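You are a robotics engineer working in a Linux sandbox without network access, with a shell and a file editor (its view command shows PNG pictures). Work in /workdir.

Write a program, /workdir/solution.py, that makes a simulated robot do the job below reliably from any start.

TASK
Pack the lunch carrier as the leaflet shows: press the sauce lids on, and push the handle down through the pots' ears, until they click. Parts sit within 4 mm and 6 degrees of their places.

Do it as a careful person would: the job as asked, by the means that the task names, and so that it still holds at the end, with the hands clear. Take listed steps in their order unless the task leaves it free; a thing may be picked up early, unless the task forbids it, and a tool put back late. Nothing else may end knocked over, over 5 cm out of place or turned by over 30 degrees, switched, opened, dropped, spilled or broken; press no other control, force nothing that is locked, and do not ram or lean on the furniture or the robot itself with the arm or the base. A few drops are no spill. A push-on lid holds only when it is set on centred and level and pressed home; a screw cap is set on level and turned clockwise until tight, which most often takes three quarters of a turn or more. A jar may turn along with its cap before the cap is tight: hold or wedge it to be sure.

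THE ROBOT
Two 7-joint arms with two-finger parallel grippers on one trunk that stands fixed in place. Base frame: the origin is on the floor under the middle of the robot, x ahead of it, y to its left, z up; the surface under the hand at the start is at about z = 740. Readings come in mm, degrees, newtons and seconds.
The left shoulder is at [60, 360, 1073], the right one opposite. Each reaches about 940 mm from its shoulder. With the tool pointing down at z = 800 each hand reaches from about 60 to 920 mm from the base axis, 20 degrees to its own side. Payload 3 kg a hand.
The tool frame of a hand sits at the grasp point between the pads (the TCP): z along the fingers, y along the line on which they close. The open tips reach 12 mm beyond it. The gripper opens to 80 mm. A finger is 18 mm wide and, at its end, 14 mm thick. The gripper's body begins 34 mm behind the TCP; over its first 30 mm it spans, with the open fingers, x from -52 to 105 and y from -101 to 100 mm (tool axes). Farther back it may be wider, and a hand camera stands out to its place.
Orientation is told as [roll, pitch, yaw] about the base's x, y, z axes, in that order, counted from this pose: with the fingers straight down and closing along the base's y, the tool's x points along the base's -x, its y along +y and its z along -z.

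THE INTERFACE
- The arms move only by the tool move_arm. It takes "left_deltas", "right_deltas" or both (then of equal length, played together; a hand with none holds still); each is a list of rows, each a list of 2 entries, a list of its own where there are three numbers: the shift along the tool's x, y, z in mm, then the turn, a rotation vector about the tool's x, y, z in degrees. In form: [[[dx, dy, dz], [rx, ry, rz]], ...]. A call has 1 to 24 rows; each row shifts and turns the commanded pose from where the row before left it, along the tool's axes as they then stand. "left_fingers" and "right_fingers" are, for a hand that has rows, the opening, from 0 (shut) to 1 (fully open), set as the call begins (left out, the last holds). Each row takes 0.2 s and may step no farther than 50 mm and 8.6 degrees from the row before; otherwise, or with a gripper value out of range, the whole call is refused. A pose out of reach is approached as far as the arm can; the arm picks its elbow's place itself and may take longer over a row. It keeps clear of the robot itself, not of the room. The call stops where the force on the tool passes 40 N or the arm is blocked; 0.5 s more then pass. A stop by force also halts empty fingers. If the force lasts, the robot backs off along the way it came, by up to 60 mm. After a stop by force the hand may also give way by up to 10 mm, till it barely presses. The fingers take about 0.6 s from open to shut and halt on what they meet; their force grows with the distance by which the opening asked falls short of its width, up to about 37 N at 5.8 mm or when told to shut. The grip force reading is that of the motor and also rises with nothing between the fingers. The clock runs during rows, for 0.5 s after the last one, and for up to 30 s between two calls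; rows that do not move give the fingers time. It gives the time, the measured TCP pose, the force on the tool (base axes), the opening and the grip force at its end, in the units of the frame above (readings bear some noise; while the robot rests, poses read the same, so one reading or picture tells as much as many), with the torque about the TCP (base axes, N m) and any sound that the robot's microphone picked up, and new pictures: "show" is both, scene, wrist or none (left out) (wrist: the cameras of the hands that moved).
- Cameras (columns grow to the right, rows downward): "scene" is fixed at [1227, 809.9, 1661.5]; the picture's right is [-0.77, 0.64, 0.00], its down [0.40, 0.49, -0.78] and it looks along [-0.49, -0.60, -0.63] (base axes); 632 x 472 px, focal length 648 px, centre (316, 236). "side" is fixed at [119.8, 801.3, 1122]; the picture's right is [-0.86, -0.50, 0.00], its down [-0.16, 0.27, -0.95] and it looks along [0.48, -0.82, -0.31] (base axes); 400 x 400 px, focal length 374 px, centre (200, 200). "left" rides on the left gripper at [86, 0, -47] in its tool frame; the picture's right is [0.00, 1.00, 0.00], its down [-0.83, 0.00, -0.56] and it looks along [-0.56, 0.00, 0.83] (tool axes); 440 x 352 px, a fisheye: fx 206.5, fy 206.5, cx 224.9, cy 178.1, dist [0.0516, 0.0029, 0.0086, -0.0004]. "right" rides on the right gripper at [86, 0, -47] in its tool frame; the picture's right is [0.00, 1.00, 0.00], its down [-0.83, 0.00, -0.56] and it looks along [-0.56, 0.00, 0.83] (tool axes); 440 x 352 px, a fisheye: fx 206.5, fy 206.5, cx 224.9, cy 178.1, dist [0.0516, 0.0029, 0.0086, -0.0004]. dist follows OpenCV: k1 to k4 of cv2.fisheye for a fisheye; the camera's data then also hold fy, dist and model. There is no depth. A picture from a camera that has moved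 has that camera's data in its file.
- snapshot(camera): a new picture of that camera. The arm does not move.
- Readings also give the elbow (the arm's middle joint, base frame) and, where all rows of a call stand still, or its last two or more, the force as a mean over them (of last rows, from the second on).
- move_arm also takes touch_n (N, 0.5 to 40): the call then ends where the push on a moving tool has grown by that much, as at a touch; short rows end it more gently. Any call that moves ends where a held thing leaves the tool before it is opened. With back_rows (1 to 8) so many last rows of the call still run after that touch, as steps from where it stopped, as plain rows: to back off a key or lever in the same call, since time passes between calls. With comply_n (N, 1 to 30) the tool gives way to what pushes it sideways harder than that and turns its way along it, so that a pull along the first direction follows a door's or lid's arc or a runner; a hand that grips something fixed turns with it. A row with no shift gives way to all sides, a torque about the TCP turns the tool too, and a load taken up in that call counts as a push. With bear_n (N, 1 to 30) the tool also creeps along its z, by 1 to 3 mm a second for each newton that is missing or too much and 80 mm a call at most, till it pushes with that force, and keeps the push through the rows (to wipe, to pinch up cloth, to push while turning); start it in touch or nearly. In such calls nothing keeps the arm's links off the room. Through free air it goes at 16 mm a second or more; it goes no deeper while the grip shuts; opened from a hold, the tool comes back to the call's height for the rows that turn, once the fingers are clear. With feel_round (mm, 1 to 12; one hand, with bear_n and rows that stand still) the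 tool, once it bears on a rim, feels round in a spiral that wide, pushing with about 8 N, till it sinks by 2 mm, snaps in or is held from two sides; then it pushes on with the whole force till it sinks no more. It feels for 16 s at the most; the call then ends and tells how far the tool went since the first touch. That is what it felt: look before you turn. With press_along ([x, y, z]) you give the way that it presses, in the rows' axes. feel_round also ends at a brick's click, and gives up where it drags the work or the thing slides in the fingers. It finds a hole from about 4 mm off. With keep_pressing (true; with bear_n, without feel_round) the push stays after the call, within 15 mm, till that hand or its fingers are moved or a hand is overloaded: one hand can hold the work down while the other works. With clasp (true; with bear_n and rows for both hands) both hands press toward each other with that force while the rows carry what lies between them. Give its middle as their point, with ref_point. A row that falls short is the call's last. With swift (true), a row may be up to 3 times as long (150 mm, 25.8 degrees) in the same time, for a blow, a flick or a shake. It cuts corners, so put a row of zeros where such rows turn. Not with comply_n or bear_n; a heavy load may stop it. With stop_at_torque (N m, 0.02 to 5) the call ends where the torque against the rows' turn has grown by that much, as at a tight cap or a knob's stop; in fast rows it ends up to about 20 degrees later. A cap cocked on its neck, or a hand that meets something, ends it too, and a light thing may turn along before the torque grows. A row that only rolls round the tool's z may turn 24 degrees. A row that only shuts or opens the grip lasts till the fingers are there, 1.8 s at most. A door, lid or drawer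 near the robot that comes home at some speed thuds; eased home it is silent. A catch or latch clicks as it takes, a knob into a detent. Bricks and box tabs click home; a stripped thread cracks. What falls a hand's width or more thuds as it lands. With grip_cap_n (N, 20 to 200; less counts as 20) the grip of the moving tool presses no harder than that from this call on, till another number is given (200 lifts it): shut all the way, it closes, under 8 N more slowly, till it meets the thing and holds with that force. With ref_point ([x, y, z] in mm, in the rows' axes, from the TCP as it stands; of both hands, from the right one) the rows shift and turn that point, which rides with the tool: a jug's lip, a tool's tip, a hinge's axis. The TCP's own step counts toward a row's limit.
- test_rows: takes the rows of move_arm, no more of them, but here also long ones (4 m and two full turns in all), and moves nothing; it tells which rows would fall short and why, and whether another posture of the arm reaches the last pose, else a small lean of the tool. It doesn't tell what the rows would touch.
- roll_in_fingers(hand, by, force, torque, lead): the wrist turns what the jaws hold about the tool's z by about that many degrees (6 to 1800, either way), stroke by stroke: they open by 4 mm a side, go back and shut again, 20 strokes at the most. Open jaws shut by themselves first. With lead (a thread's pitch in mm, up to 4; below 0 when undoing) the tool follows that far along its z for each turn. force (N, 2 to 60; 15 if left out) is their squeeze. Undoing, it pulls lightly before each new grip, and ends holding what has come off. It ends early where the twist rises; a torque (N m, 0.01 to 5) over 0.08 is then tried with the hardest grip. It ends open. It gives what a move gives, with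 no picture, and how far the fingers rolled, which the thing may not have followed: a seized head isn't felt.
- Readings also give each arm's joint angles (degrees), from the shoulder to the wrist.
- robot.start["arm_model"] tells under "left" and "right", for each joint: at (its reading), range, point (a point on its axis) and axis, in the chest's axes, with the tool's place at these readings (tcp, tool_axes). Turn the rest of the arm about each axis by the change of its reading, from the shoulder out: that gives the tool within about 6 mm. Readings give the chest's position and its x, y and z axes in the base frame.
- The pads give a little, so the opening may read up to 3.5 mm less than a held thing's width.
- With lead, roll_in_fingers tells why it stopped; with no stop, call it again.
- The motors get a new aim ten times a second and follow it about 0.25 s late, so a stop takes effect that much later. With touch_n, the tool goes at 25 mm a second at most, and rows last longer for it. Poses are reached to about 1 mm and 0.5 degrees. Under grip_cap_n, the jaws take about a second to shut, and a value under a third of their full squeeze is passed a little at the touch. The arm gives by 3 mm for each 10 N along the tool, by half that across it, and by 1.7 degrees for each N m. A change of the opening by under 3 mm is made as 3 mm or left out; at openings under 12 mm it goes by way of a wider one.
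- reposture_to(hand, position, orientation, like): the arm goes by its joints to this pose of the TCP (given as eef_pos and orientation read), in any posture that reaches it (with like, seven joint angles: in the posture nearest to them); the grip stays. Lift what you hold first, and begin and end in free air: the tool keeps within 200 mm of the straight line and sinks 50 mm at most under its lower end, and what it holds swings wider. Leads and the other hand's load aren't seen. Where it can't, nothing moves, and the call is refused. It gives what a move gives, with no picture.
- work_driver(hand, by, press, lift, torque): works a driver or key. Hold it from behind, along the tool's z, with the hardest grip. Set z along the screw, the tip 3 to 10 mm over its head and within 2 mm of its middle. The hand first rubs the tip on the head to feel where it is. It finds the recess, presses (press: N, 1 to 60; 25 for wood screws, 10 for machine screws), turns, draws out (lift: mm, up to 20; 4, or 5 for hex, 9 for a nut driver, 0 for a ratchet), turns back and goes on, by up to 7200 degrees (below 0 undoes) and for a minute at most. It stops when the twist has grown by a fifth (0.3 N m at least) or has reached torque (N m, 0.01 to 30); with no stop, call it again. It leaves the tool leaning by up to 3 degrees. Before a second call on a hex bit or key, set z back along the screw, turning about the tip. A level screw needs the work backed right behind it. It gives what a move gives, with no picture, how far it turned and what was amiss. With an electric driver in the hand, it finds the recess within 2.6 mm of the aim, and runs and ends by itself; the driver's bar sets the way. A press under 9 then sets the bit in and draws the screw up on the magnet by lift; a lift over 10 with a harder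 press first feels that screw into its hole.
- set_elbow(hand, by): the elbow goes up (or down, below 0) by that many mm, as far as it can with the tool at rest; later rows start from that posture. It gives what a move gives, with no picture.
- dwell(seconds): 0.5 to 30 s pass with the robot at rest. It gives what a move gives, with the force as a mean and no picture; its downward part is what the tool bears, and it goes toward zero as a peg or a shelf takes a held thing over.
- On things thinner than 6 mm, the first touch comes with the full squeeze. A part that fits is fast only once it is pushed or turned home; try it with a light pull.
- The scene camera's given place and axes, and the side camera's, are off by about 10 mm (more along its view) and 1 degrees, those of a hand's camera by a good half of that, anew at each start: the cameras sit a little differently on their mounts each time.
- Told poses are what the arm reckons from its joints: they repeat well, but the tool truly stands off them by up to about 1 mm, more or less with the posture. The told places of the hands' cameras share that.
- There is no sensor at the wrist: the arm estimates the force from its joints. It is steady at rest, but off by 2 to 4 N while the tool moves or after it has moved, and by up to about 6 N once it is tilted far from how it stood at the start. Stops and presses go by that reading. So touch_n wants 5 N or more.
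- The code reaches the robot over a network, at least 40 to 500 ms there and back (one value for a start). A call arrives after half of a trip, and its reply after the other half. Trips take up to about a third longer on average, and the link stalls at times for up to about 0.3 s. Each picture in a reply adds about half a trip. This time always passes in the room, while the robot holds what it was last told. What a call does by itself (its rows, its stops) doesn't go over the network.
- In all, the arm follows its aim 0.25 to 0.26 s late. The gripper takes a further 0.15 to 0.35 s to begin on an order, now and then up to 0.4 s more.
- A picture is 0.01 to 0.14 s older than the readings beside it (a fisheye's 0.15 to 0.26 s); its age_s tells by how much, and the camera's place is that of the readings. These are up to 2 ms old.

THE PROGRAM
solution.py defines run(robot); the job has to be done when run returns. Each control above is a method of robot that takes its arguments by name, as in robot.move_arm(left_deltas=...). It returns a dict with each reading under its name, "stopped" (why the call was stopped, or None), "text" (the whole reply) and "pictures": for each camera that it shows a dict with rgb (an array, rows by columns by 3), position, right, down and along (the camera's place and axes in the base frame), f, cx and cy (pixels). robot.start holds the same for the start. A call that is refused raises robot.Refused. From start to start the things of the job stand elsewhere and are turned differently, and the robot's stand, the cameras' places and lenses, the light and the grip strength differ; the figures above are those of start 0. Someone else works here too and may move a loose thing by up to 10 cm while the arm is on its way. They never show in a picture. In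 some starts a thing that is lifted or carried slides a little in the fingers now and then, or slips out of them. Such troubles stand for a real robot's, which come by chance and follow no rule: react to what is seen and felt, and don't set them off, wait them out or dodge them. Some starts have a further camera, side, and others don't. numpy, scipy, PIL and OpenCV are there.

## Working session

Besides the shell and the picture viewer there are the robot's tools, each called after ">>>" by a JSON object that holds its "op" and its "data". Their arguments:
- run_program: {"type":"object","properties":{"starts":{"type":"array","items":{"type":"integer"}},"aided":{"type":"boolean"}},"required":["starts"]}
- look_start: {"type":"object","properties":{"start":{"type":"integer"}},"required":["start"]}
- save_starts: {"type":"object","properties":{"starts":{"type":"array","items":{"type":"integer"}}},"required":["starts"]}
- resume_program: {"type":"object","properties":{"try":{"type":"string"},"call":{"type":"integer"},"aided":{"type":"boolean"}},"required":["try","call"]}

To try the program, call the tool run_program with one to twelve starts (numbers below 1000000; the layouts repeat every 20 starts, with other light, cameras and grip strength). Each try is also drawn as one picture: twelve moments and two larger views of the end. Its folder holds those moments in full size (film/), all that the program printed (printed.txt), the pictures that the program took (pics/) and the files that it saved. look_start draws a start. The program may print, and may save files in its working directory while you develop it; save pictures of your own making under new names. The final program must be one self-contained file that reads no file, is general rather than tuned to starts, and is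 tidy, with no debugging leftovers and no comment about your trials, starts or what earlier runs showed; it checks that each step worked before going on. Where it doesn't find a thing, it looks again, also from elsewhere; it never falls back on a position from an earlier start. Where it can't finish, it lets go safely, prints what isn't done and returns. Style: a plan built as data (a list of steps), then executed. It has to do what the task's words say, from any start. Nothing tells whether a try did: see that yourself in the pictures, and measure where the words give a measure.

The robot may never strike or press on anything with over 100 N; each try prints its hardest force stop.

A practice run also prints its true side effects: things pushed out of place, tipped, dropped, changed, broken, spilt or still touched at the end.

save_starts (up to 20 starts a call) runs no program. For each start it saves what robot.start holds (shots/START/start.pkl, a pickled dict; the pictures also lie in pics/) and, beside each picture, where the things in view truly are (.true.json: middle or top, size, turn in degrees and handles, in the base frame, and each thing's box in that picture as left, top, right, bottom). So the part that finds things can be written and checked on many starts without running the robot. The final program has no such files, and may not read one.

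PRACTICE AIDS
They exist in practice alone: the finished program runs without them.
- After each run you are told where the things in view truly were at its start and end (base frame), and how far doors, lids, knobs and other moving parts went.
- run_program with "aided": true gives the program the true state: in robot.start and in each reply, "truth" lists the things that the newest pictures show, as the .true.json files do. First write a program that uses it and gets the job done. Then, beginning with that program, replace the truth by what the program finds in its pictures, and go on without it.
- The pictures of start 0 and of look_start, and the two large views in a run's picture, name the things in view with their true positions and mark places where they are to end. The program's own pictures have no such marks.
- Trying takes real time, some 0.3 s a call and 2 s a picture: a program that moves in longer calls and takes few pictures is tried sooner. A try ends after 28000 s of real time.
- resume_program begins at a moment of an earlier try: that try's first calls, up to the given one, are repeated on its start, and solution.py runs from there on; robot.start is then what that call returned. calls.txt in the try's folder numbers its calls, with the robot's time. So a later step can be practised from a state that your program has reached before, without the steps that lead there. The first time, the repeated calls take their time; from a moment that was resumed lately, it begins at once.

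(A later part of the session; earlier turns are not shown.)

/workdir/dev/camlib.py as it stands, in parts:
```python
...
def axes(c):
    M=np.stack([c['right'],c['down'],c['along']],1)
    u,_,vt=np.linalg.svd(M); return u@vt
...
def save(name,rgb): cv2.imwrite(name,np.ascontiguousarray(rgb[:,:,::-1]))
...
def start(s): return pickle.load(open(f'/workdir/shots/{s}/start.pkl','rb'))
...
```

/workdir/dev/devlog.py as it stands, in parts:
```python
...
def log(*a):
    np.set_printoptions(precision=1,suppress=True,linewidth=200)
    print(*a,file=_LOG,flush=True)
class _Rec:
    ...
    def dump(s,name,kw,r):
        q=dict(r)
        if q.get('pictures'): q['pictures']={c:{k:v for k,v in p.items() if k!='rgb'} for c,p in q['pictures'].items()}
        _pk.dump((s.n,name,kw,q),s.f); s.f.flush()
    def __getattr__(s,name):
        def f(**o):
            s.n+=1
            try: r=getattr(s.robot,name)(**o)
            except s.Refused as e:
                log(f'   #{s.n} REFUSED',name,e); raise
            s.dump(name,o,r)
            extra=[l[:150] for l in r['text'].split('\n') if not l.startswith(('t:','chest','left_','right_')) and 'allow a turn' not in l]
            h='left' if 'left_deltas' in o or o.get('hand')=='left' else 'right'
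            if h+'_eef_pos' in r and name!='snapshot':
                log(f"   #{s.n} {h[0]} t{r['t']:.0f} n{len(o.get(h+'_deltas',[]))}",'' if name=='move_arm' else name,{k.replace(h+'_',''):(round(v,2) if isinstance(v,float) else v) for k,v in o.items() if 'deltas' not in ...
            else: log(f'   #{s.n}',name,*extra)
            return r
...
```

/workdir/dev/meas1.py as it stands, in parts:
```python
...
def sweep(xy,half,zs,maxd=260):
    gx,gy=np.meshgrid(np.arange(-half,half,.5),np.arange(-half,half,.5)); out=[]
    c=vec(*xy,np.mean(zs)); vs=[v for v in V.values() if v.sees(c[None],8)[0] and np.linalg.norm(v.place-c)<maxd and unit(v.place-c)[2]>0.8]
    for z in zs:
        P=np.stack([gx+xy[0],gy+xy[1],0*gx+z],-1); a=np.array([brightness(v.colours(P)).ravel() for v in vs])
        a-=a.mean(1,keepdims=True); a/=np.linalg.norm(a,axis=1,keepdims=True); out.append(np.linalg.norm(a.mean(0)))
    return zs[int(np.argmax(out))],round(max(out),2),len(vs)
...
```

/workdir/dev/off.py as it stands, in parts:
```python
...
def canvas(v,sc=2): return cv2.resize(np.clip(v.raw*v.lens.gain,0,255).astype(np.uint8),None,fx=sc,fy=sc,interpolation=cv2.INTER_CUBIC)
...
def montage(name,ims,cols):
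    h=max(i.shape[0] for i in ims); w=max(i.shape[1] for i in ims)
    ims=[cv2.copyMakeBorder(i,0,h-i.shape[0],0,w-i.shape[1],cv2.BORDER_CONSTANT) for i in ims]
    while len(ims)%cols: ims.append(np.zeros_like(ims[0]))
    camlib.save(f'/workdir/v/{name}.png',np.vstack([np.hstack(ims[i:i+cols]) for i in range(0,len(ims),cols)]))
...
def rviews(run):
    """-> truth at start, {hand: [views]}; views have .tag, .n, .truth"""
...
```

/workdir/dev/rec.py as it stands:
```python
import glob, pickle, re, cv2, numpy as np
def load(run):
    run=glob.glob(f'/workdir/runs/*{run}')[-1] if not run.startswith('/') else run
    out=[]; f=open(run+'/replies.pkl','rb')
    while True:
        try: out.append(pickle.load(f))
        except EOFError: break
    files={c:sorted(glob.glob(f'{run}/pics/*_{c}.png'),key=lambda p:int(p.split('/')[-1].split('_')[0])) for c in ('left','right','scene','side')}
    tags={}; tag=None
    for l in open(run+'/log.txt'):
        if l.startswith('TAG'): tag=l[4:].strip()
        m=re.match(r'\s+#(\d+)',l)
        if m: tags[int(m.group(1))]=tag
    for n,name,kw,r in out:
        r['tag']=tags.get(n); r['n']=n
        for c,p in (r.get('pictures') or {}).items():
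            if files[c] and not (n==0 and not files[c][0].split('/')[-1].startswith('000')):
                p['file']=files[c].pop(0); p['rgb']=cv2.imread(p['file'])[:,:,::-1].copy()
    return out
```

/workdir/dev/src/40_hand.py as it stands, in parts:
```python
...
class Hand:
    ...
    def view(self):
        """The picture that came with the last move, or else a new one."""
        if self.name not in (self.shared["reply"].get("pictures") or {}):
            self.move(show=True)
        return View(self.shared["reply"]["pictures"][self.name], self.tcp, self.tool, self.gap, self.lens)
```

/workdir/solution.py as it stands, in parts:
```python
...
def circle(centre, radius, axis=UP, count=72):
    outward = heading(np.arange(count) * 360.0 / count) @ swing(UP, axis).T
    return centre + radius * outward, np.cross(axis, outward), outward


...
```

>>> {"op": "resume_program", "data": {"try": "009_start0", "call": 88, "aided": true}}

```text
start 0: the program ran to its end; ended at 239 s after 24 calls; force stops 0; side effects: lunch handle is still touched; picture: runs/012_start0/film.png
truly, at the start (base frame, mm): blue carrier pot middle [640.0, -50.0, 773.0], turned -90.0 degrees; yellow carrier pot middle [683.0, 125.0, 773.0], turned -90.0 degrees; green carrier pot middle [522.0, 125.0, 773.0], turned -90.0 degrees; red carrier lid middle [727.0, 352.0, 763.0], turned 135.0 degrees; boiled potato middle [747.0, -167.0, 764.0], turned 87.0 degrees; corn cob slice middle [560.0, -175.0, 761.0], turned -90.0 degrees; boiled potato middle [821.0, -339.0, 756.0], turned 177.0 degrees; corn cob slice middle [738.0, -222.0, 761.0], turned 3.0 degrees; boiled potato middle [647.0, -175.0, 764.0], turned 10.0 degrees; corn cob slice middle [488.0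, -175.0, 761.0], turned -90.0 degrees; boiled potato middle [468.0, -329.0, 764.0], turned 87.0 degrees; corn cob slice middle [488.0, -243.0, 761.0], turned -90.0 degrees; chilli sauce cup middle [560.0, 335.0, 762.0], turned -90.0 degrees; chilli sauce cup middle [560.0, 260.0, 762.0], turned -90.0 degrees; sauce cup lid middle [492.0, 397.0, 749.0], turned 92.0 degrees; sauce cup lid middle [449.0, 247.0, 752.0], turned -78.0 degrees
truly, at the end (base frame, mm): blue carrier pot middle [640.0, -50.0, 773.0], turned -90.0 degrees; yellow carrier pot middle [640.0, -50.0, 818.0], turned -90.0 degrees; green carrier pot middle [641.0, -51.0, 863.0], turned -90.0 degrees; red carrier lid middle [641.0, -50.0, 898.0], turned 135.0 degrees; boiled potato middle [747.0, -167.0, 764.0], turned 87.0 degrees; corn cob slice middle [560.0, -175.0, 761.0], turned -90.0 degrees; boiled potato middle [821.0, -339.0, 756.0], turned 177.0 degrees; corn cob slice middle [738.0, -222.0, 761.0], turned 3.0 degrees; boiled potato middle [647.0, -175.0, 764.0], turned 10.0 degrees; corn cob slice middle [488.0, -175.0, 761.0], turned -90.0 degrees; boiled potato middle [468.0, -329.0, 764.0], turned 87.0 degrees; corn cob slice middle [488.0, -243.0, 761.0], turned -90.0 degrees; chilli sauce cup middle [560.0, 335.0, 762.0], turned -90.0 degrees; chilli sauce cup middle [560.0, 260.0, 762.0], turned -90.0 degrees; sauce cup lid middle [492.0, 397.0, 749.0], turned 92.0 degrees; sauce cup lid middle [449.0, 247.0, 752.0], turned -78.0 degrees
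```

```bash
cd /workdir; cut -c1-200 runs/012*/log.txt
```

```text
   #1 l t194 n8   [639.5, 400.2, 899.8] [0.2, -40.0, -90.2] F [0.1, 1.0, 0.9] g 39.7 0.1 J [   3   27  -19  111   52   68 -136]
   #2 r t195 n2   [592.0, 20.5, 1020.3] [-0.3, -54.3, 0.1] F [0.7, -0.5, 1.5] g 13.5 0.1 J [ -30   43   81  122 -111   64  107]
   #3 r t200 n21  {'fingers': 0.45} [639.3, -50.5, 1000.9] [0.1, -0.2, 90.0] F [-0.2, -1.0, 0.5] g 35.4 0.0
   #4 r t204 n10  {'touch_n': 8} [639.8, -50.9, 949.3] [0.0, -0.1, 89.9] F [-0.8, -0.6, 0.4] g 35.4 0.1
   #5 r t206 n5  {'grip_cap_n': 200, 'fingers': 0.0} [639.7, -50.9, 949.1] [0.1, -0.1, 89.9] F [-1.0, -0.6, 0.3] g 14.0 36.7
   #6 r t207 n3   [640.1, -50.1, 951.7] [0.0, -0.1, 89.9] F [0.1, 0.4, -0.6] g 14.0 36.9
   #7 r t209 n3   [640.3, -50.0, 954.3] [0.0, -0.1, 89.9] F [-0.3, -1.4, -0.3] g 14.0 37.3
   #8 snapshot taken
TRUTH [('blue c', [640.0, -50.0, 773.0], -90.0, 0), ('yellow', [640.0, -50.0, 818.0], -90.0, 0), ('green ', [641.0, -51.0, 863.0], -90.0, 0), ('red ca', [641.0, -51.0, 898.0], 135.0, 0)]
   #9 r t212 n12  {'touch_n': 6} [639.9, -50.0, 948.9] [0.1, -0.2, 89.9] F [0.4, 0.0, 2.2] g 14.0 37.0 stopped in row 8 (right hand): the force on the tool changed by as much as was asked; the command
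   #10 r t214 n6  {'bear_n': 6} [640.0, -49.7, 948.6] [0.2, -0.1, 89.9] F [0.6, 0.3, 5.8] g 14.0 37.5
   #11 r t216 n6  {'bear_n': 10} [640.1, -49.6, 948.3] [0.3, 0.0, 89.9] F [0.9, 0.3, 9.6] g 14.0 37.0
   #12 r t218 n6  {'bear_n': 14} [640.0, -49.9, 948.2] [0.2, -0.1, 89.9] F [0.2, 0.8, 15.6] g 14.0 37.0
   #13 r t220 n6  {'bear_n': 17} [639.9, -49.9, 948.1] [0.2, -0.1, 89.9] F [-0.3, -0.7, 18.0] g 14.0 37.5
   #14 r t222 n6  {'bear_n': 20} [640.3, -48.8, 947.4] [0.2, 0.0, 89.9] F [2.4, 0.2, 19.1] g 14.0 37.5 heard: snap
   #15 r t224 n6  {'bear_n': 23} [640.5, -48.7, 947.4] [0.2, 0.0, 89.9] F [2.2, -0.6, 23.4] g 14.0 37.0
   #16 r t226 n6  {'bear_n': 26} [640.4, -48.7, 947.4] [0.1, -0.1, 89.9] F [3.6, -0.2, 24.5] g 14.0 37.0
   #17 r t228 n6  {'bear_n': 30} [640.5, -48.5, 947.3] [0.1, -0.1, 89.9] F [0.9, -2.7, 30.9] g 14.0 37.2
   #18 r t230 n4   [640.5, -48.4, 947.3] [0.1, -0.1, 89.9] F [1.1, -2.3, 31.1] g 14.0 37.2
   #19 r t231 n4   [640.4, -48.5, 947.4] [0.0, -0.2, 89.9] F [1.9, 0.5, 30.8] g 14.0 36.8
   #20 r t233 n4   [640.4, -48.6, 947.4] [0.1, -0.2, 89.9] F [0.9, 2.1, 28.9] g 14.0 37.4
   #21 r t235 n4   [640.3, -48.6, 947.4] [0.0, -0.2, 89.9] F [2.6, 1.8, 26.9] g 14.0 36.8
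   #22 r t236 n4   [640.4, -48.6, 947.4] [0.0, -0.2, 89.9] F [1.5, 3.0, 24.9] g 14.0 37.5
   #23 r t238 n4   [640.5, -48.6, 947.4] [0.1, -0.2, 89.9] F [-0.4, 1.7, 20.2] g 14.0 37.0
   #24 snapshot taken
TRUTH [('blue c', [640.0, -50.0, 773.0], -90.0, 0), ('yellow', [640.0, -50.0, 818.0], -90.0, 0), ('green ', [641.0, -51.0, 863.0], -90.0, 0), ('red ca', [641.0, -50.0, 898.0], 135.0, 0)]
cpu 0.1
```

```bash
cd /workdir/dev; cat > q.py <<'E'
from off import *
ims=[]
for s in (21,22,28,33,35,37):
    T,V=rviews(f'006_start{s}')
    for h in V:
        for v in V[h]:
            if v.tag.startswith('B '):
                im=canvas(v,1)[70:240,130:310].copy(); cv2.putText(im,f'{s} {v.n}',(3,14),0,.45,(255,255,0),1); ims.append(im)
montage('a',ims,11)
E
python3 q.py
```

```text
(no output)
```

View /workdir/v/a.png

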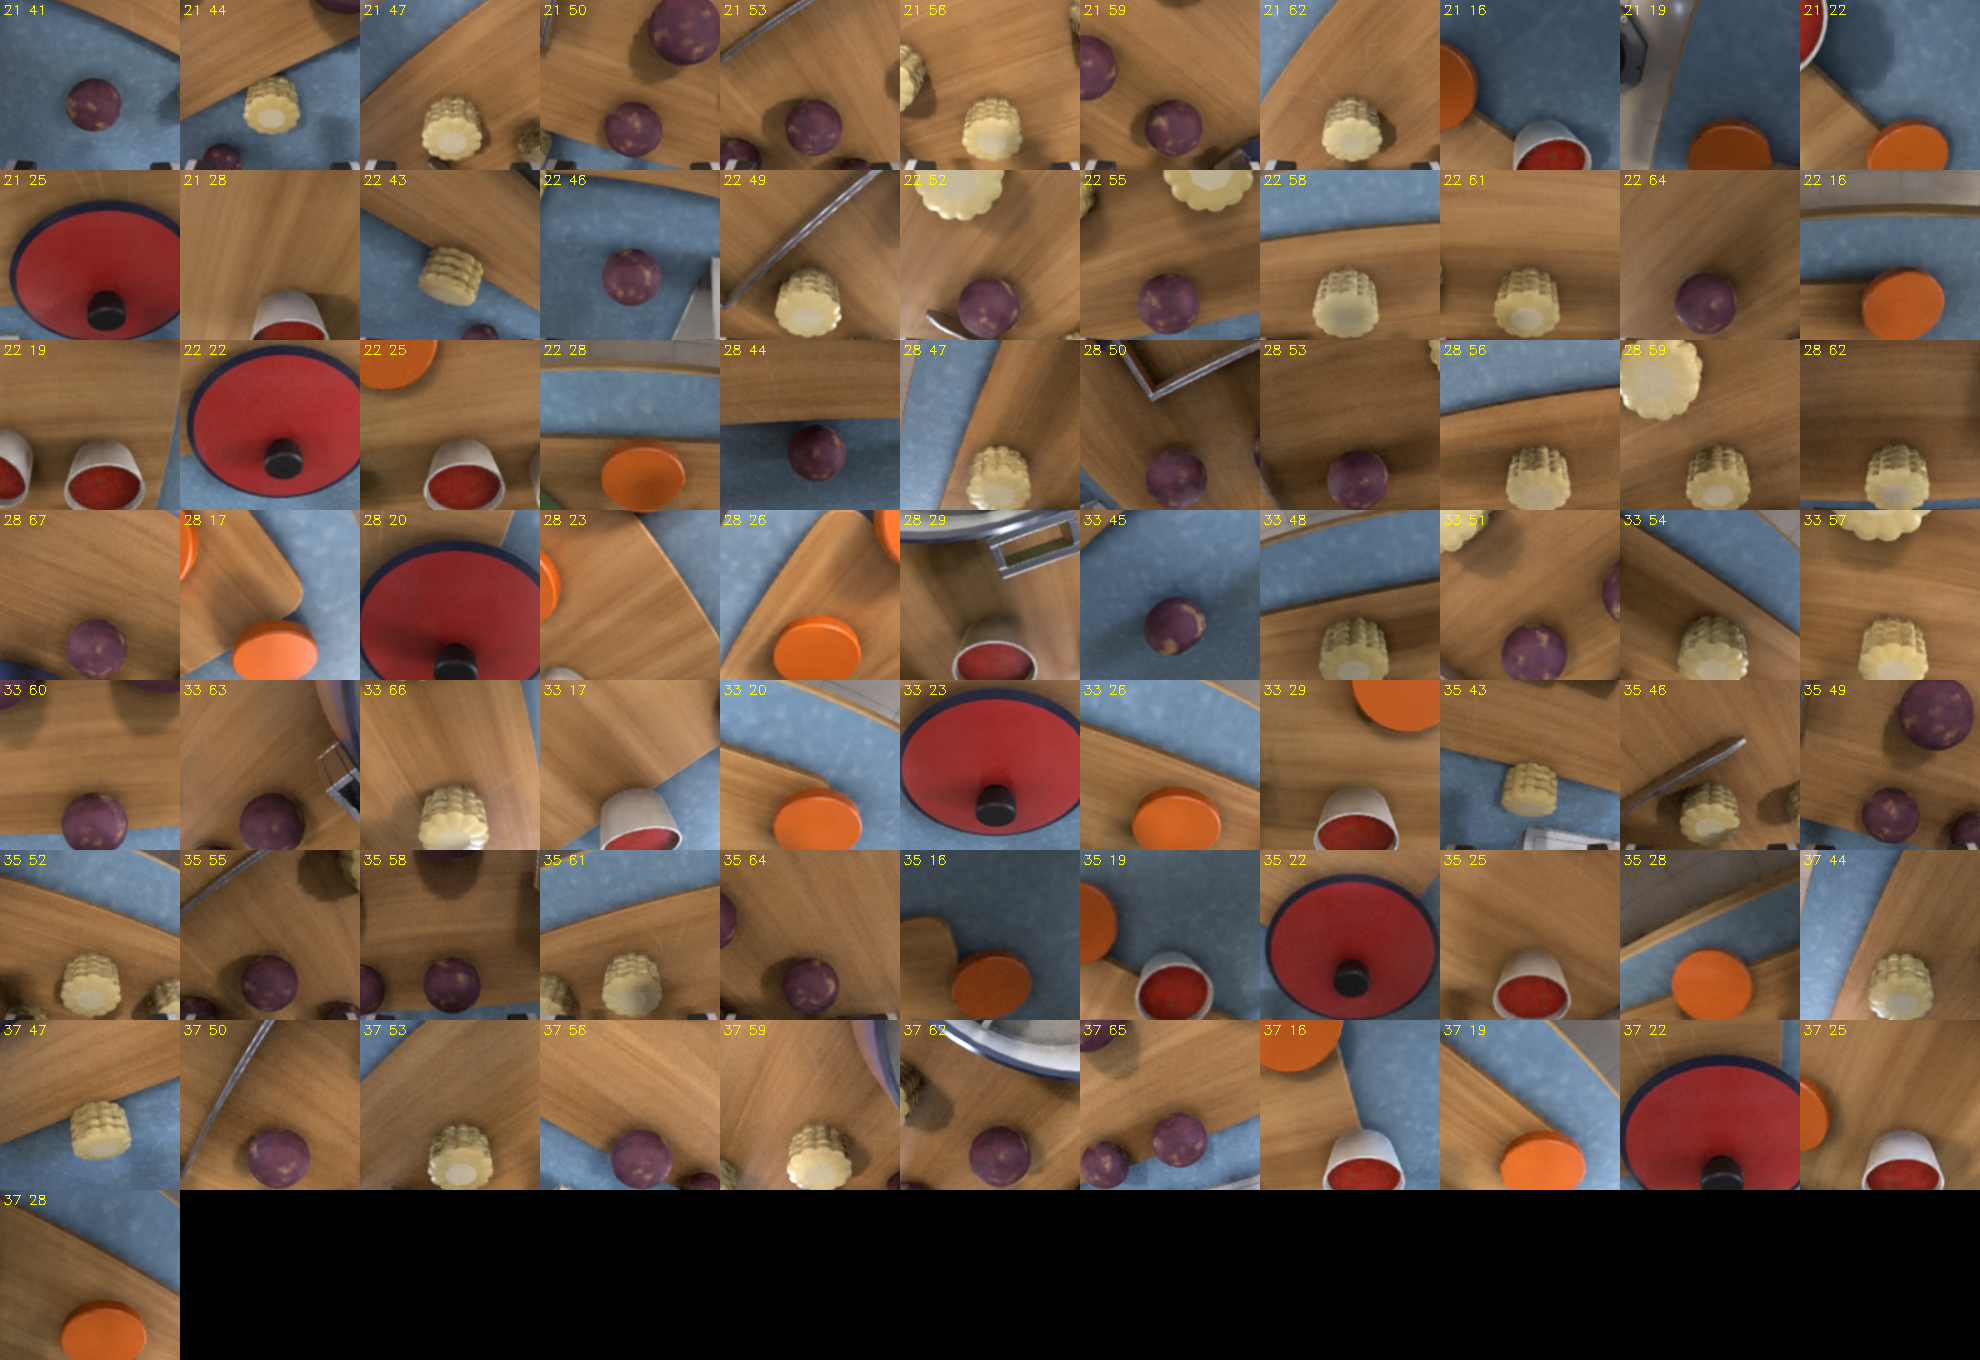

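```bash
cd /workdir/dev; mkdir -p old; cp -r src old/src_v1; cp off.py old/off_v1.py
cat > src/10_geometry.py <<'E'
import copy
import itertools
from dataclasses import dataclass

import cv2
import numpy as np
from scipy.spatial.transform import Rotation

# ---------------------------------------------------------------- geometry

UP = np.array([0.0, 0.0, 1.0])
FINGERS_DOWN = np.diag([-1.0, 1.0, -1.0])


def vec(*values):
    return np.array(values, float)


def length(v):
    return np.linalg.norm(v, axis=-1)


def unit(v):
    return v / np.maximum(length(v), 1e-9)[..., None]


def heading(degrees):
    """Level unit vector(s) at this angle from the x axis."""
    a = np.radians(degrees)
    return np.stack([np.cos(a), np.sin(a), np.zeros_like(a)], -1)


def bearing(v):
    return float(np.degrees(np.arctan2(v[1], v[0])))


def wrap(degrees, period=360.0):
    return (degrees + period / 2) % period - period / 2


def turn(rotation_vector):
    """Rotation matrix of a rotation vector given in degrees."""
    return Rotation.from_rotvec(np.array(rotation_vector, float), degrees=True).as_matrix()


def turn_of(matrix):
    return Rotation.from_matrix(matrix).as_rotvec(degrees=True)


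def angle_between(a, b):
    return float(np.degrees(np.arccos(np.clip(unit(a) @ unit(b), -1, 1))))


def swing(a, b):
    """The least rotation that takes direction a to direction b."""
    return turn(unit(np.cross(a, b)) * angle_between(a, b))


def attitude(yaw=0.0, pitch=0.0, roll=0.0):
    """Tool axes for an orientation as the robot tells it."""
    return Rotation.from_euler("xyz", [roll, pitch, yaw], degrees=True).as_matrix() @ FINGERS_DOWN


def apart(a, b):
    """Distance between two places as seen from above."""
    return float(np.hypot(a[0] - b[0], a[1] - b[1]))


class Pose:
    """A place with three axes; `pose @ x` carries a pose or points out of its frame."""

    def __init__(self, place=(0, 0, 0), axes=np.eye(3)):
        self.place, self.axes = np.array(place, float), axes

    def __matmul__(self, other):
        if isinstance(other, Pose):
            return Pose(self @ other.place, self.axes @ other.axes)
        return other @ self.axes.T + self.place

    @property
    def inverse(self):
        return Pose(-self.place @ self.axes, self.axes.T)

    @property
    def axis(self):
        return self.axes[:, 2]

    @property
    def tilt(self):
        return angle_between(self.axis, UP)

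    @property
    def yaw(self):
        return bearing(self.axes[:, 0])

    def shifted(self, shift):
        return Pose(self.place + shift, self.axes)

    def at_height(self, z):
        return Pose((*self.place[:2], z), self.axes)

    def nudged(self, change):
        """Shifted and turned in its own frame by six numbers."""
        return self @ Pose(change[:3], turn(change[3:6]))


def upright(place, yaw=0.0):
    return Pose(place, turn(UP * yaw))


def solve(misfits, start, spread, scale):
    """Robust least squares; each unknown is expected within its `spread` of zero."""
    x, loose = start.copy(), np.flatnonzero(spread)
    for _ in range(5):
        now = misfits(x)
        slopes = np.stack([(misfits(x + 0.01 * step) - now) / 0.01 for step in np.eye(len(x))[loose]], 1)
        weighted = slopes.T * 0.5 / (1 + (now / scale) ** 2)
        firmness = 1 / spread[loose] ** 2
        x[loose] -= np.linalg.solve(weighted @ slopes + np.diag(firmness), weighted @ now + firmness * x[loose])
    return x
E
cat > src/20_view.py <<'E'


# ---------------------------------------------------------------- pictures

class Lens:
    """What is known of one hand's camera: its true seat and its colour balance."""

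    WOOD = vec(140, 104, 69)

    def __init__(self):
        self.seat = np.zeros(6)
        self.gain = np.ones(3, np.float32)

    def balance(self, views):
        rgb = np.concatenate([view.rgb[:240].reshape(-1, 3) for view in views]) + 1
        r, g, b = rgb.T
        wood = (g > 0.5 * r) & (g < 0.9 * r) & (b > 0.3 * g) & (b < 0.72 * g) & (r > 45)
        if wood.sum() > 2000:
            self.gain = (self.WOOD / np.median(rgb[wood], 0)).astype(np.float32)


class View:
    """One picture of a hand's fisheye camera, with the hand's pose at that moment."""

    def __init__(self, picture, hand_pose, gap, lens):
        self.hand_pose, self.gap, self.lens = hand_pose, gap, lens
        self.rgb = cv2.GaussianBlur(picture["rgb"].astype(np.float32), (0, 0), 0.7)
        u, _, vt = np.linalg.svd(np.stack([picture[key] for key in ("right", "down", "along")], 1))
        self.told = Pose(picture["position"], u @ vt)
        self.focal = vec(picture["f"], picture["fy"])
        self.centre = vec(picture["cx"], picture["cy"])
        self.bend = np.append(np.array(picture["dist"], float)[::-1], 1.0)
        self.reseat()

    def reseat(self):
        self.camera = self.told.nudged(self.lens.seat)

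    def in_hand(self):
        """The same picture, with places counted in the tool's frame."""
        view = copy.copy(self)
        view.camera, view.hand_pose = self.hand_pose.inverse @ self.camera, Pose()
        return view

    def project(self, points):
        q = (points - self.camera.place) @ self.camera.axes
        off = np.hypot(q[..., 0], q[..., 1])
        angle = np.arctan2(off, q[..., 2])
        bent = angle * np.polyval(self.bend, np.minimum(angle, 1.4) ** 2)
        return self.centre + self.focal * q[..., :2] * (bent / np.maximum(off, 1e-9))[..., None]

    def sees(self, points, margin=2.0):
        """Which points are in the picture and not behind the hand's own fingers or body."""
        uv = self.project(points)
        seen = (uv > 2).all(-1) & (uv < vec(*self.rgb.shape[1::-1]) - 3).all(-1)
        seen &= length(uv - self.centre) < 1.08 * self.focal[0]
        to_tool = self.hand_pose.inverse
        eye, q = to_tool @ self.camera.place, to_tool @ points
        for x in (21.0, 9.0, 0.0, -9.0):
            part = (eye[0] - x) / np.maximum(eye[0] - q[..., 0], 1e-6)
            y, z = (eye[k] + part * (q[..., k] - eye[k]) for k in (1, 2))
            out = np.abs(y) - self.gap / 2
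            finger = (z < 12 + margin) & (out > -margin) & (out < 18 - 0.35 * z + margin)
            seen &= ~((z < margin - 32 if x > 10 else finger) & (part < 1))
        return seen

    def pixels(self, uv):
        """White-balanced colours at these picture places."""
        flat = uv.reshape(-1, uv.shape[-2], 2).astype(np.float32)
        rgb = cv2.remap(self.rgb, flat, None, cv2.INTER_LINEAR, borderMode=cv2.BORDER_REPLICATE)
        return rgb.reshape(uv.shape[:-1] + (3,)) * self.lens.gain + 1.0

    def colours(self, points):
        return self.pixels(self.project(points))


def darkness(rgb):
    return -0.5 * np.log(rgb.mean(-1) + 10)


def hue(rgb):
    """Two numbers that tell a colour whatever the light's strength."""
    logs = np.log(rgb + 3)
    return logs[..., 1:] - logs[..., :2]


def like(colour):
    return lambda rgb: -length(hue(rgb) - colour)


def unlike(colour):
    return lambda rgb: length(hue(rgb) - colour)


# ---------------------------------------------------------------- outlines

class Sweep:
    """One side of the outline of a convex section drawn along a line or round an axis.

    `feature` maps colours to a value that falls on leaving the section; with None any
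    change of colour counts as its edge.
    """

    def __init__(self, corners, along, side, feature, radial=None):
        self.corners, self.along, self.side = corners, along, side
        self.feature, self.radial = feature, radial

    def silhouette(self, eye):
        """The outline's points as seen from `eye`, and the way out of the section at each."""
        points = self.corners.mean(1)
        for _ in range(2):
            out = unit(np.cross(points - eye, self.along))
            if self.radial is not None:
                out *= np.sign((out * self.radial).sum(-1))[:, None]
            out *= self.side
            farthest = np.einsum("nkc,nc->nk", self.corners, out).argmax(1)
            points = self.corners[np.arange(len(out)), farthest]
        return points, out


def ring(section, side, feature, count=60):
    """Outer (1) or inner (-1) outline of a section of (radius, height) corners."""
    radial, (radius, height) = heading(np.arange(count) * 360.0 / count), vec(*section).T
    corners = radial[:, None] * radius[:, None] + UP * height[:, None]
    return Sweep(corners, np.cross(UP, radial), side, feature, radial)


def oval(radius, height, wide, tall):
    return [(radius + wide * x, height + tall * z) for x, z, _ in heading(np.arange(0, 360, 7.5))]


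def bar(start, end, corners, feature, count=24):
    """Both long outlines of a straight bar whose section has these corners."""
    spine = np.linspace(start, end, count)
    along = np.tile(unit(spine[-1] - spine[0]), (count, 1))
    return [Sweep(spine[:, None] + vec(*corners), along, side, feature) for side in (1, -1)]


class Edges:
    """The edges that one view shows within `reach` pixels of a sweep's outline."""

    def __init__(self, view, sweep, pose, reach):
        self.view, self.sweep = view, sweep
        self.points, out = sweep.silhouette(pose.inverse @ view.camera.place)
        uv = view.project(pose @ self.points)
        along = unit(view.project(pose @ (self.points + 0.3 * sweep.along)) - uv)
        self.normal = along[:, ::-1] * vec(1, -1)
        self.normal *= np.sign(((view.project(pose @ (self.points + 0.3 * out)) - uv) * self.normal).sum(-1))[:, None]
        steps = np.arange(-reach - 3, reach + 3.1, 0.5)
        line = uv[:, None] + steps[:, None] * self.normal[:, None]
        rgb = sum(view.pixels(line + k * along[:, None]) for k in (-1, 0, 1)) / 3
        change, steps, rows = rgb[:, :-4] - rgb[:, 4:], steps[2:-2], np.arange(len(uv))
        if sweep.feature:
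            fall = sweep.feature(rgb[:, :-4]) - sweep.feature(rgb[:, 4:])
        else:
            fall = 0.5 * length(change) / (rgb[:, 2:-2].mean(-1) + 30)
        best = 4 + (fall * (1 - 0.5 * (steps / (reach + 1)) ** 2))[:, 4:-4].argmax(1)
        near = best[:, None] + np.arange(-4, 5)
        slope = np.einsum("nkc,nc->nk", change[rows[:, None], near], change[rows, best])
        weight = np.maximum(slope - 0.6 * slope.max(1, keepdims=True), 1e-9)
        self.found = uv + ((weight * steps[near]).sum(1) / weight.sum(1))[:, None] * self.normal
        self.visible = view.sees(pose @ self.points)
        self.good = self.visible & (fall[rows, best] > 0.05)

    def misfit(self, pose):
        """Pixels by which the outline, at this pose, lies outside the edges found."""
        return ((self.view.project(pose @ self.points) - self.found) * self.normal).sum(-1)[self.good]


def agreement(edges, poses):
    """The share of the visible outline that lies on an edge."""
    hits = sum((np.abs(e.misfit(pose)) < 1.5).sum() for e, pose in zip(edges, poses))
    return hits / max(sum(e.visible.sum() for e in edges), 20)


def fit(outline, guess, views, spread, reaches=(12, 7, 4, 2.5, 2)):
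    """Moves a pose till the outline lies on the pictures' edges; gives it and its agreement."""
    change = np.zeros(6)
    for reach in reaches:
        edges = [Edges(view, sweep, guess.nudged(change), reach) for view in views for sweep in outline]

        def misfits(x):
            pose = guess.nudged(x)
            return np.concatenate([e.misfit(pose) for e in edges])

        change = solve(misfits, change, vec(*spread), max(0.6, reach / 5))
    pose = guess.nudged(change)
    return pose, agreement(edges, [pose] * len(edges))
E
mv src/40_hand.py old/40_hand_v1.py
cat > off.py <<'E'
import glob, json, os, sys, pickle, numpy as np, cv2, time
import camlib, rec
src=''.join(open(f).read() for f in sorted(glob.glob('/workdir/dev/src/*.py')))
open('/tmp/sol_off.py','w').write(src)
exec(compile(src,'/tmp/sol_off.py','exec'),globals())
np.set_printoptions(precision=2,suppress=True,linewidth=200)
def canvas(v,sc=2): return cv2.resize(np.clip(v.rgb*v.lens.gain,0,255).astype(np.uint8),None,fx=sc,fy=sc,interpolation=cv2.INTER_CUBIC)
def dots(im,uv,col,sc=2,r=1):
    for p in np.asarray(uv).reshape(-1,2):
        if np.all(np.abs(p)<5000): cv2.circle(im,(int(round(((p[0]+.5)*sc-.5)*16)),int(round(((p[1]+.5)*sc-.5)*16))),int(r*16),col,-1,cv2.LINE_AA,4)
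def montage(name,ims,cols):
    h=max(i.shape[0] for i in ims); w=max(i.shape[1] for i in ims)
    ims=[cv2.copyMakeBorder(i,0,h-i.shape[0],0,w-i.shape[1],cv2.BORDER_CONSTANT) for i in ims]
    while len(ims)%cols: ims.append(np.zeros_like(ims[0]))
    camlib.save(f'/workdir/v/{name}.png',np.vstack([np.hstack(ims[i:i+cols]) for i in range(0,len(ims),cols)]))
def plane(v,o,ex,ey,w,h,res,grid=10):
    gx,gy=np.meshgrid(np.arange(-w/2,w/2,res),np.arange(-h/2,h/2,res))
    im=np.clip(v.colours(np.asarray(o,float)+gx[...,None]*np.asarray(ex)+gy[...,None]*np.asarray(ey)),0,255).astype(np.uint8).copy()
    if grid:
        for g in np.arange(-(w//2//grid)*grid,w/2+1,grid):
            for k in np.arange(-(h//2//grid)*grid,h/2+1,grid):
                cv2.circle(im,(int(round((g+w/2)/res)),int(round((k+h/2)/res))),2 if (g==0 or k==0) else 1,(0,255,255),-1)
    return im
def top(v,o,w,h,res,grid=10): return plane(v,o,[0,1,0],[1,0,0],w,h,res,grid)
def overlay(v,outline,pose,sc=2,crop=None,text=None,im=None):
    im=canvas(v,sc) if im is None else im; P=[]
    for s in outline:
        e=Edges(v,s,pose,2); uv=v.project(pose@e.points); P.append(uv)
        dots(im,uv[e.good],(0,255,0),sc,1); dots(im,uv[e.visible&~e.good],(255,0,255),sc,1)
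    if crop:
        c=(np.concatenate(P).mean(0)*sc).astype(int); im=cv2.getRectSubPix(im,(crop,crop),(float(c[0]),float(c[1])))
    if text: cv2.putText(im,text,(3,14),0,.45,(255,255,0),1)
    return im
def rviews(run):
    R=rec.load(run); out={}
    for h in ('right','left'):
        L=Lens(); out[h]=[]
        for n,name,kw,r in R:
            if 'rgb' in (r.get('pictures') or {}).get(h,{}):
                ro,pi,ya=r[h+'_orientation']
                v=View(r['pictures'][h],Pose(r[h+'_eef_pos'],attitude(ya,pi,ro)),r[h+'_finger_gap'],L); v.tag=r['tag'] or 'start'; v.n=n; v.truth=r.get('truth'); v.hand=h; out[h].append(v)
        if out[h]: L.balance(out[h][1:4] or out[h])
    return R[0][3].get('truth'),out
def seat(views,x):
    views[0].lens.seat=np.array(x)
    for v in views: v.reseat()
def tpose(t):
    return upright(vec(*t['centre'][:2],t['centre'][2]-t['size'][2]/2),t['yaw'])
E
cat > cal3.py <<'E'
from off import *
def rim(p): return [ring(oval(p[0],p[1],p[2],p[3]),s,darkness) for s in (1,-1)]
def cal(V,pots,P0,free):
    x=np.zeros(6+6+4); sp=np.r_[[10]*3,[1]*3,[20]*6,free]
    P=lambda x:[p.shifted(vec(*x[6+2*j:8+2*j],0)) for j,p in enumerate(pots)]
    for reach in (16,10,6,4,3,2,2):
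        seat(V,x[:6]); O=rim(P0+x[12:])
        E=[(j,k,Edges(v,O[k],P(x)[j],reach)) for v in V for j in range(3) for k in range(2)]
        def mis(x):
            seat(V,x[:6]); ps=P(x); O=rim(P0+x[12:])
            out=[]
            for j,k,e in E:
                if any(free): e.points=O[k].silhouette(ps[j].inverse@e.view.camera.place)[0]
                out.append(e.misfit(ps[j]))
            return np.concatenate(out)
        x=solve(mis,x,sp*(1 if reach<5 else np.r_[np.ones(12),np.zeros(4)]),max(.5,reach/5))
    r=mis(x)
    return x,np.median(abs(r)),[agreement([e for j,k,e in E if k==q],[P(x)[j] for j,k,e in E if k==q]) for q in (0,1)]
if __name__=='__main__':
  S={}
  for s in (21,22,28,33,35,37):
    T,VV=rviews(f'006_start{s}'); pots=[tpose(t) for t in T if t['name'].endswith('pot')]
    for h in VV:
        V=[v for v in VV[h] if v.tag.startswith(('cal','survey'))]
        t=time.time(); x,m,a=cal(V,pots,vec(64.5,48,1.7,2),[2,3,1,1]); S[s,h]=x[:6]
        print(s,h,x[:6],'pots',x[6:12],vec(64.5,48,1.7,2)+x[12:],round(m,2),np.round(a,2),round(time.time()-t))
  pickle.dump(S,open('seats.pkl','wb'))
E
python3 cal3.py
```

```text
21 right [  0.84   3.85 -12.28  -0.03   0.14  -0.57] pots [-0.04  0.19  0.04 -0.03 -0.07  0.26] [64.57 46.6   1.65  2.46] 0.25 [0.7  0.85] 6
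21 left [ -7.34 -11.34  -2.13  -0.12   0.08   0.04] pots [0.76 1.1  0.82 1.03 0.65 1.25] [64.61 48.37  1.66  2.42] 0.25 [0.72 0.87] 6
22 right [ 3.43  2.86 -2.05 -0.03 -0.18 -0.43] pots [ 0.16 -1.73  0.7  -1.76  0.83 -1.54] [64.57 46.73  1.57  2.47] 0.28 [0.66 0.84] 6
22 left [-4.4   1.54 -3.22  0.05  0.49  0.23] pots [ 0.3  -0.34  0.56 -0.59  0.42 -0.3 ] [64.6  48.49  1.55  2.61] 0.25 [0.64 0.84] 6
28 right [-1.98  0.49 -4.06  0.22 -0.07 -0.33] pots [1.11 0.06 1.17 0.36 1.1  0.2 ] [64.61 47.13  1.6   2.49] 0.24 [0.68 0.83] 6
28 left [ 0.83 -1.74  3.9   0.61 -0.38  0.12] pots [2.33 0.38 2.   0.76 1.88 0.74] [64.66 48.91  1.53  2.55] 0.29 [0.68 0.82] 6
33 right [-0.43 -2.99  5.06 -0.58  0.07 -0.32] pots [ 1.11 -1.68  1.42 -1.43  0.88 -1.31] [64.76 47.02  1.6   2.32] 0.25 [0.71 0.86] 6
33 left [ 0.19 -4.78  5.12 -0.41 -0.16 -0.12] pots [ 0.8  -2.05  0.66 -2.03  0.58 -2.01] [64.6  47.88  1.61  2.33] 0.2 [0.77 0.88] 6
35 right [  1.91   1.   -20.58  -0.39   0.51   0.56] pots [1.13 1.17 0.99 0.96 1.25 0.59] [64.57 47.17  1.69  2.44] 0.22 [0.71 0.88] 6
35 left [ 2.17  0.05 -7.61 -0.03  0.03  0.06] pots [ 1.24 -0.13  1.46 -0.14  1.49 -0.18] [64.69 48.09  1.71  2.71] 0.26 [0.61 0.84] 6
37 right [-2.29  0.13 -3.29 -0.36 -0.03  0.46] pots [0.22 0.71 0.12 0.42 0.06 1.02] [64.61 47.46  1.63  2.36] 0.2 [0.74 0.86] 6
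37 left [-3.58 -6.14  1.12 -0.46 -0.28  0.8 ] pots [ 0.25  0.42  0.44  0.26 -0.12  1.31] [64.75 47.45  1.58  2.42] 0.2 [0.76 0.87] 6
```

```bash
cd /workdir; ls; ls dev dev/src dev/old runs; wc -l dev/src/* dev/*.py; cat dev/src/10_geometry.py
```

```text
__pycache__
dev
pics
runs
shots
solution.py
start0
v
dev:
base.py
cal1.py
cal2.py
cal3.py
camlib.py
colstat.py
devlog.py
exp1.py
exp2.py
exp3.py
exp4.py
exp5.py
leaf.py
m.py
meas1.py
mk.sh
mont.py
mounts.pkl
off.py
old
q.py
rec.py
seats.pkl
src

dev/old:
40_hand_v1.py
off_v1.py
src_v1

dev/src:
10_geometry.py
20_view.py

runs:
002_start14
003_start0
004_start0
004_start14
004_start3
004_start8
005_start0
006_start21
006_start22
006_start28
006_start33
006_start35
006_start37
007_start0
008_start0
009_start0
010_start0
011_start0
012_start0
  120 dev/src/10_geometry.py
  187 dev/src/20_view.py
   27 dev/base.py
   29 dev/cal1.py
   15 dev/cal2.py
   27 dev/cal3.py
   52 dev/camlib.py
   34 dev/colstat.py
   33 dev/devlog.py
   55 dev/exp1.py
   36 dev/exp2.py
   39 dev/exp3.py
   18 dev/exp4.py
   17 dev/exp5.py
   14 dev/leaf.py
   15 dev/m.py
   39 dev/meas1.py
   11 dev/mont.py
   48 dev/off.py
    9 dev/q.py
   19 dev/rec.py
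  844 total
import copy
import itertools
from dataclasses import dataclass

import cv2
import numpy as np
from scipy.spatial.transform import Rotation

# ---------------------------------------------------------------- geometry

UP = np.array([0.0, 0.0, 1.0])
FINGERS_DOWN = np.diag([-1.0, 1.0, -1.0])


def vec(*values):
    return np.array(values, float)


def length(v):
    return np.linalg.norm(v, axis=-1)


def unit(v):
    return v / np.maximum(length(v), 1e-9)[..., None]


def heading(degrees):
    """Level unit vector(s) at this angle from the x axis."""
    a = np.radians(degrees)
    return np.stack([np.cos(a), np.sin(a), np.zeros_like(a)], -1)


def bearing(v):
    return float(np.degrees(np.arctan2(v[1], v[0])))


def wrap(degrees, period=360.0):
    return (degrees + period / 2) % period - period / 2


def turn(rotation_vector):
    """Rotation matrix of a rotation vector given in degrees."""
    return Rotation.from_rotvec(np.array(rotation_vector, float), degrees=True).as_matrix()


def turn_of(matrix):
    return Rotation.from_matrix(matrix).as_rotvec(degrees=True)


def angle_between(a, b):
    return float(np.degrees(np.arccos(np.clip(unit(a) @ unit(b), -1, 1))))


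def swing(a, b):
    """The least rotation that takes direction a to direction b."""
    return turn(unit(np.cross(a, b)) * angle_between(a, b))


def attitude(yaw=0.0, pitch=0.0, roll=0.0):
    """Tool axes for an orientation as the robot tells it."""
    return Rotation.from_euler("xyz", [roll, pitch, yaw], degrees=True).as_matrix() @ FINGERS_DOWN


def apart(a, b):
    """Distance between two places as seen from above."""
    return float(np.hypot(a[0] - b[0], a[1] - b[1]))


class Pose:
    """A place with three axes; `pose @ x` carries a pose or points out of its frame."""

    def __init__(self, place=(0, 0, 0), axes=np.eye(3)):
        self.place, self.axes = np.array(place, float), axes

    def __matmul__(self, other):
        if isinstance(other, Pose):
            return Pose(self @ other.place, self.axes @ other.axes)
        return other @ self.axes.T + self.place

    @property
    def inverse(self):
        return Pose(-self.place @ self.axes, self.axes.T)

    @property
    def axis(self):
        return self.axes[:, 2]

    @property
    def tilt(self):
        return angle_between(self.axis, UP)

    @property
    def yaw(self):
        return bearing(self.axes[:, 0])

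    def shifted(self, shift):
        return Pose(self.place + shift, self.axes)

    def at_height(self, z):
        return Pose((*self.place[:2], z), self.axes)

    def nudged(self, change):
        """Shifted and turned in its own frame by six numbers."""
        return self @ Pose(change[:3], turn(change[3:6]))


def upright(place, yaw=0.0):
    return Pose(place, turn(UP * yaw))


def solve(misfits, start, spread, scale):
    """Robust least squares; each unknown is expected within its `spread` of zero."""
    x, loose = start.copy(), np.flatnonzero(spread)
    for _ in range(5):
        now = misfits(x)
        slopes = np.stack([(misfits(x + 0.01 * step) - now) / 0.01 for step in np.eye(len(x))[loose]], 1)
        weighted = slopes.T * 0.5 / (1 + (now / scale) ** 2)
        firmness = 1 / spread[loose] ** 2
        x[loose] -= np.linalg.solve(weighted @ slopes + np.diag(firmness), weighted @ now + firmness * x[loose])
    return x
```

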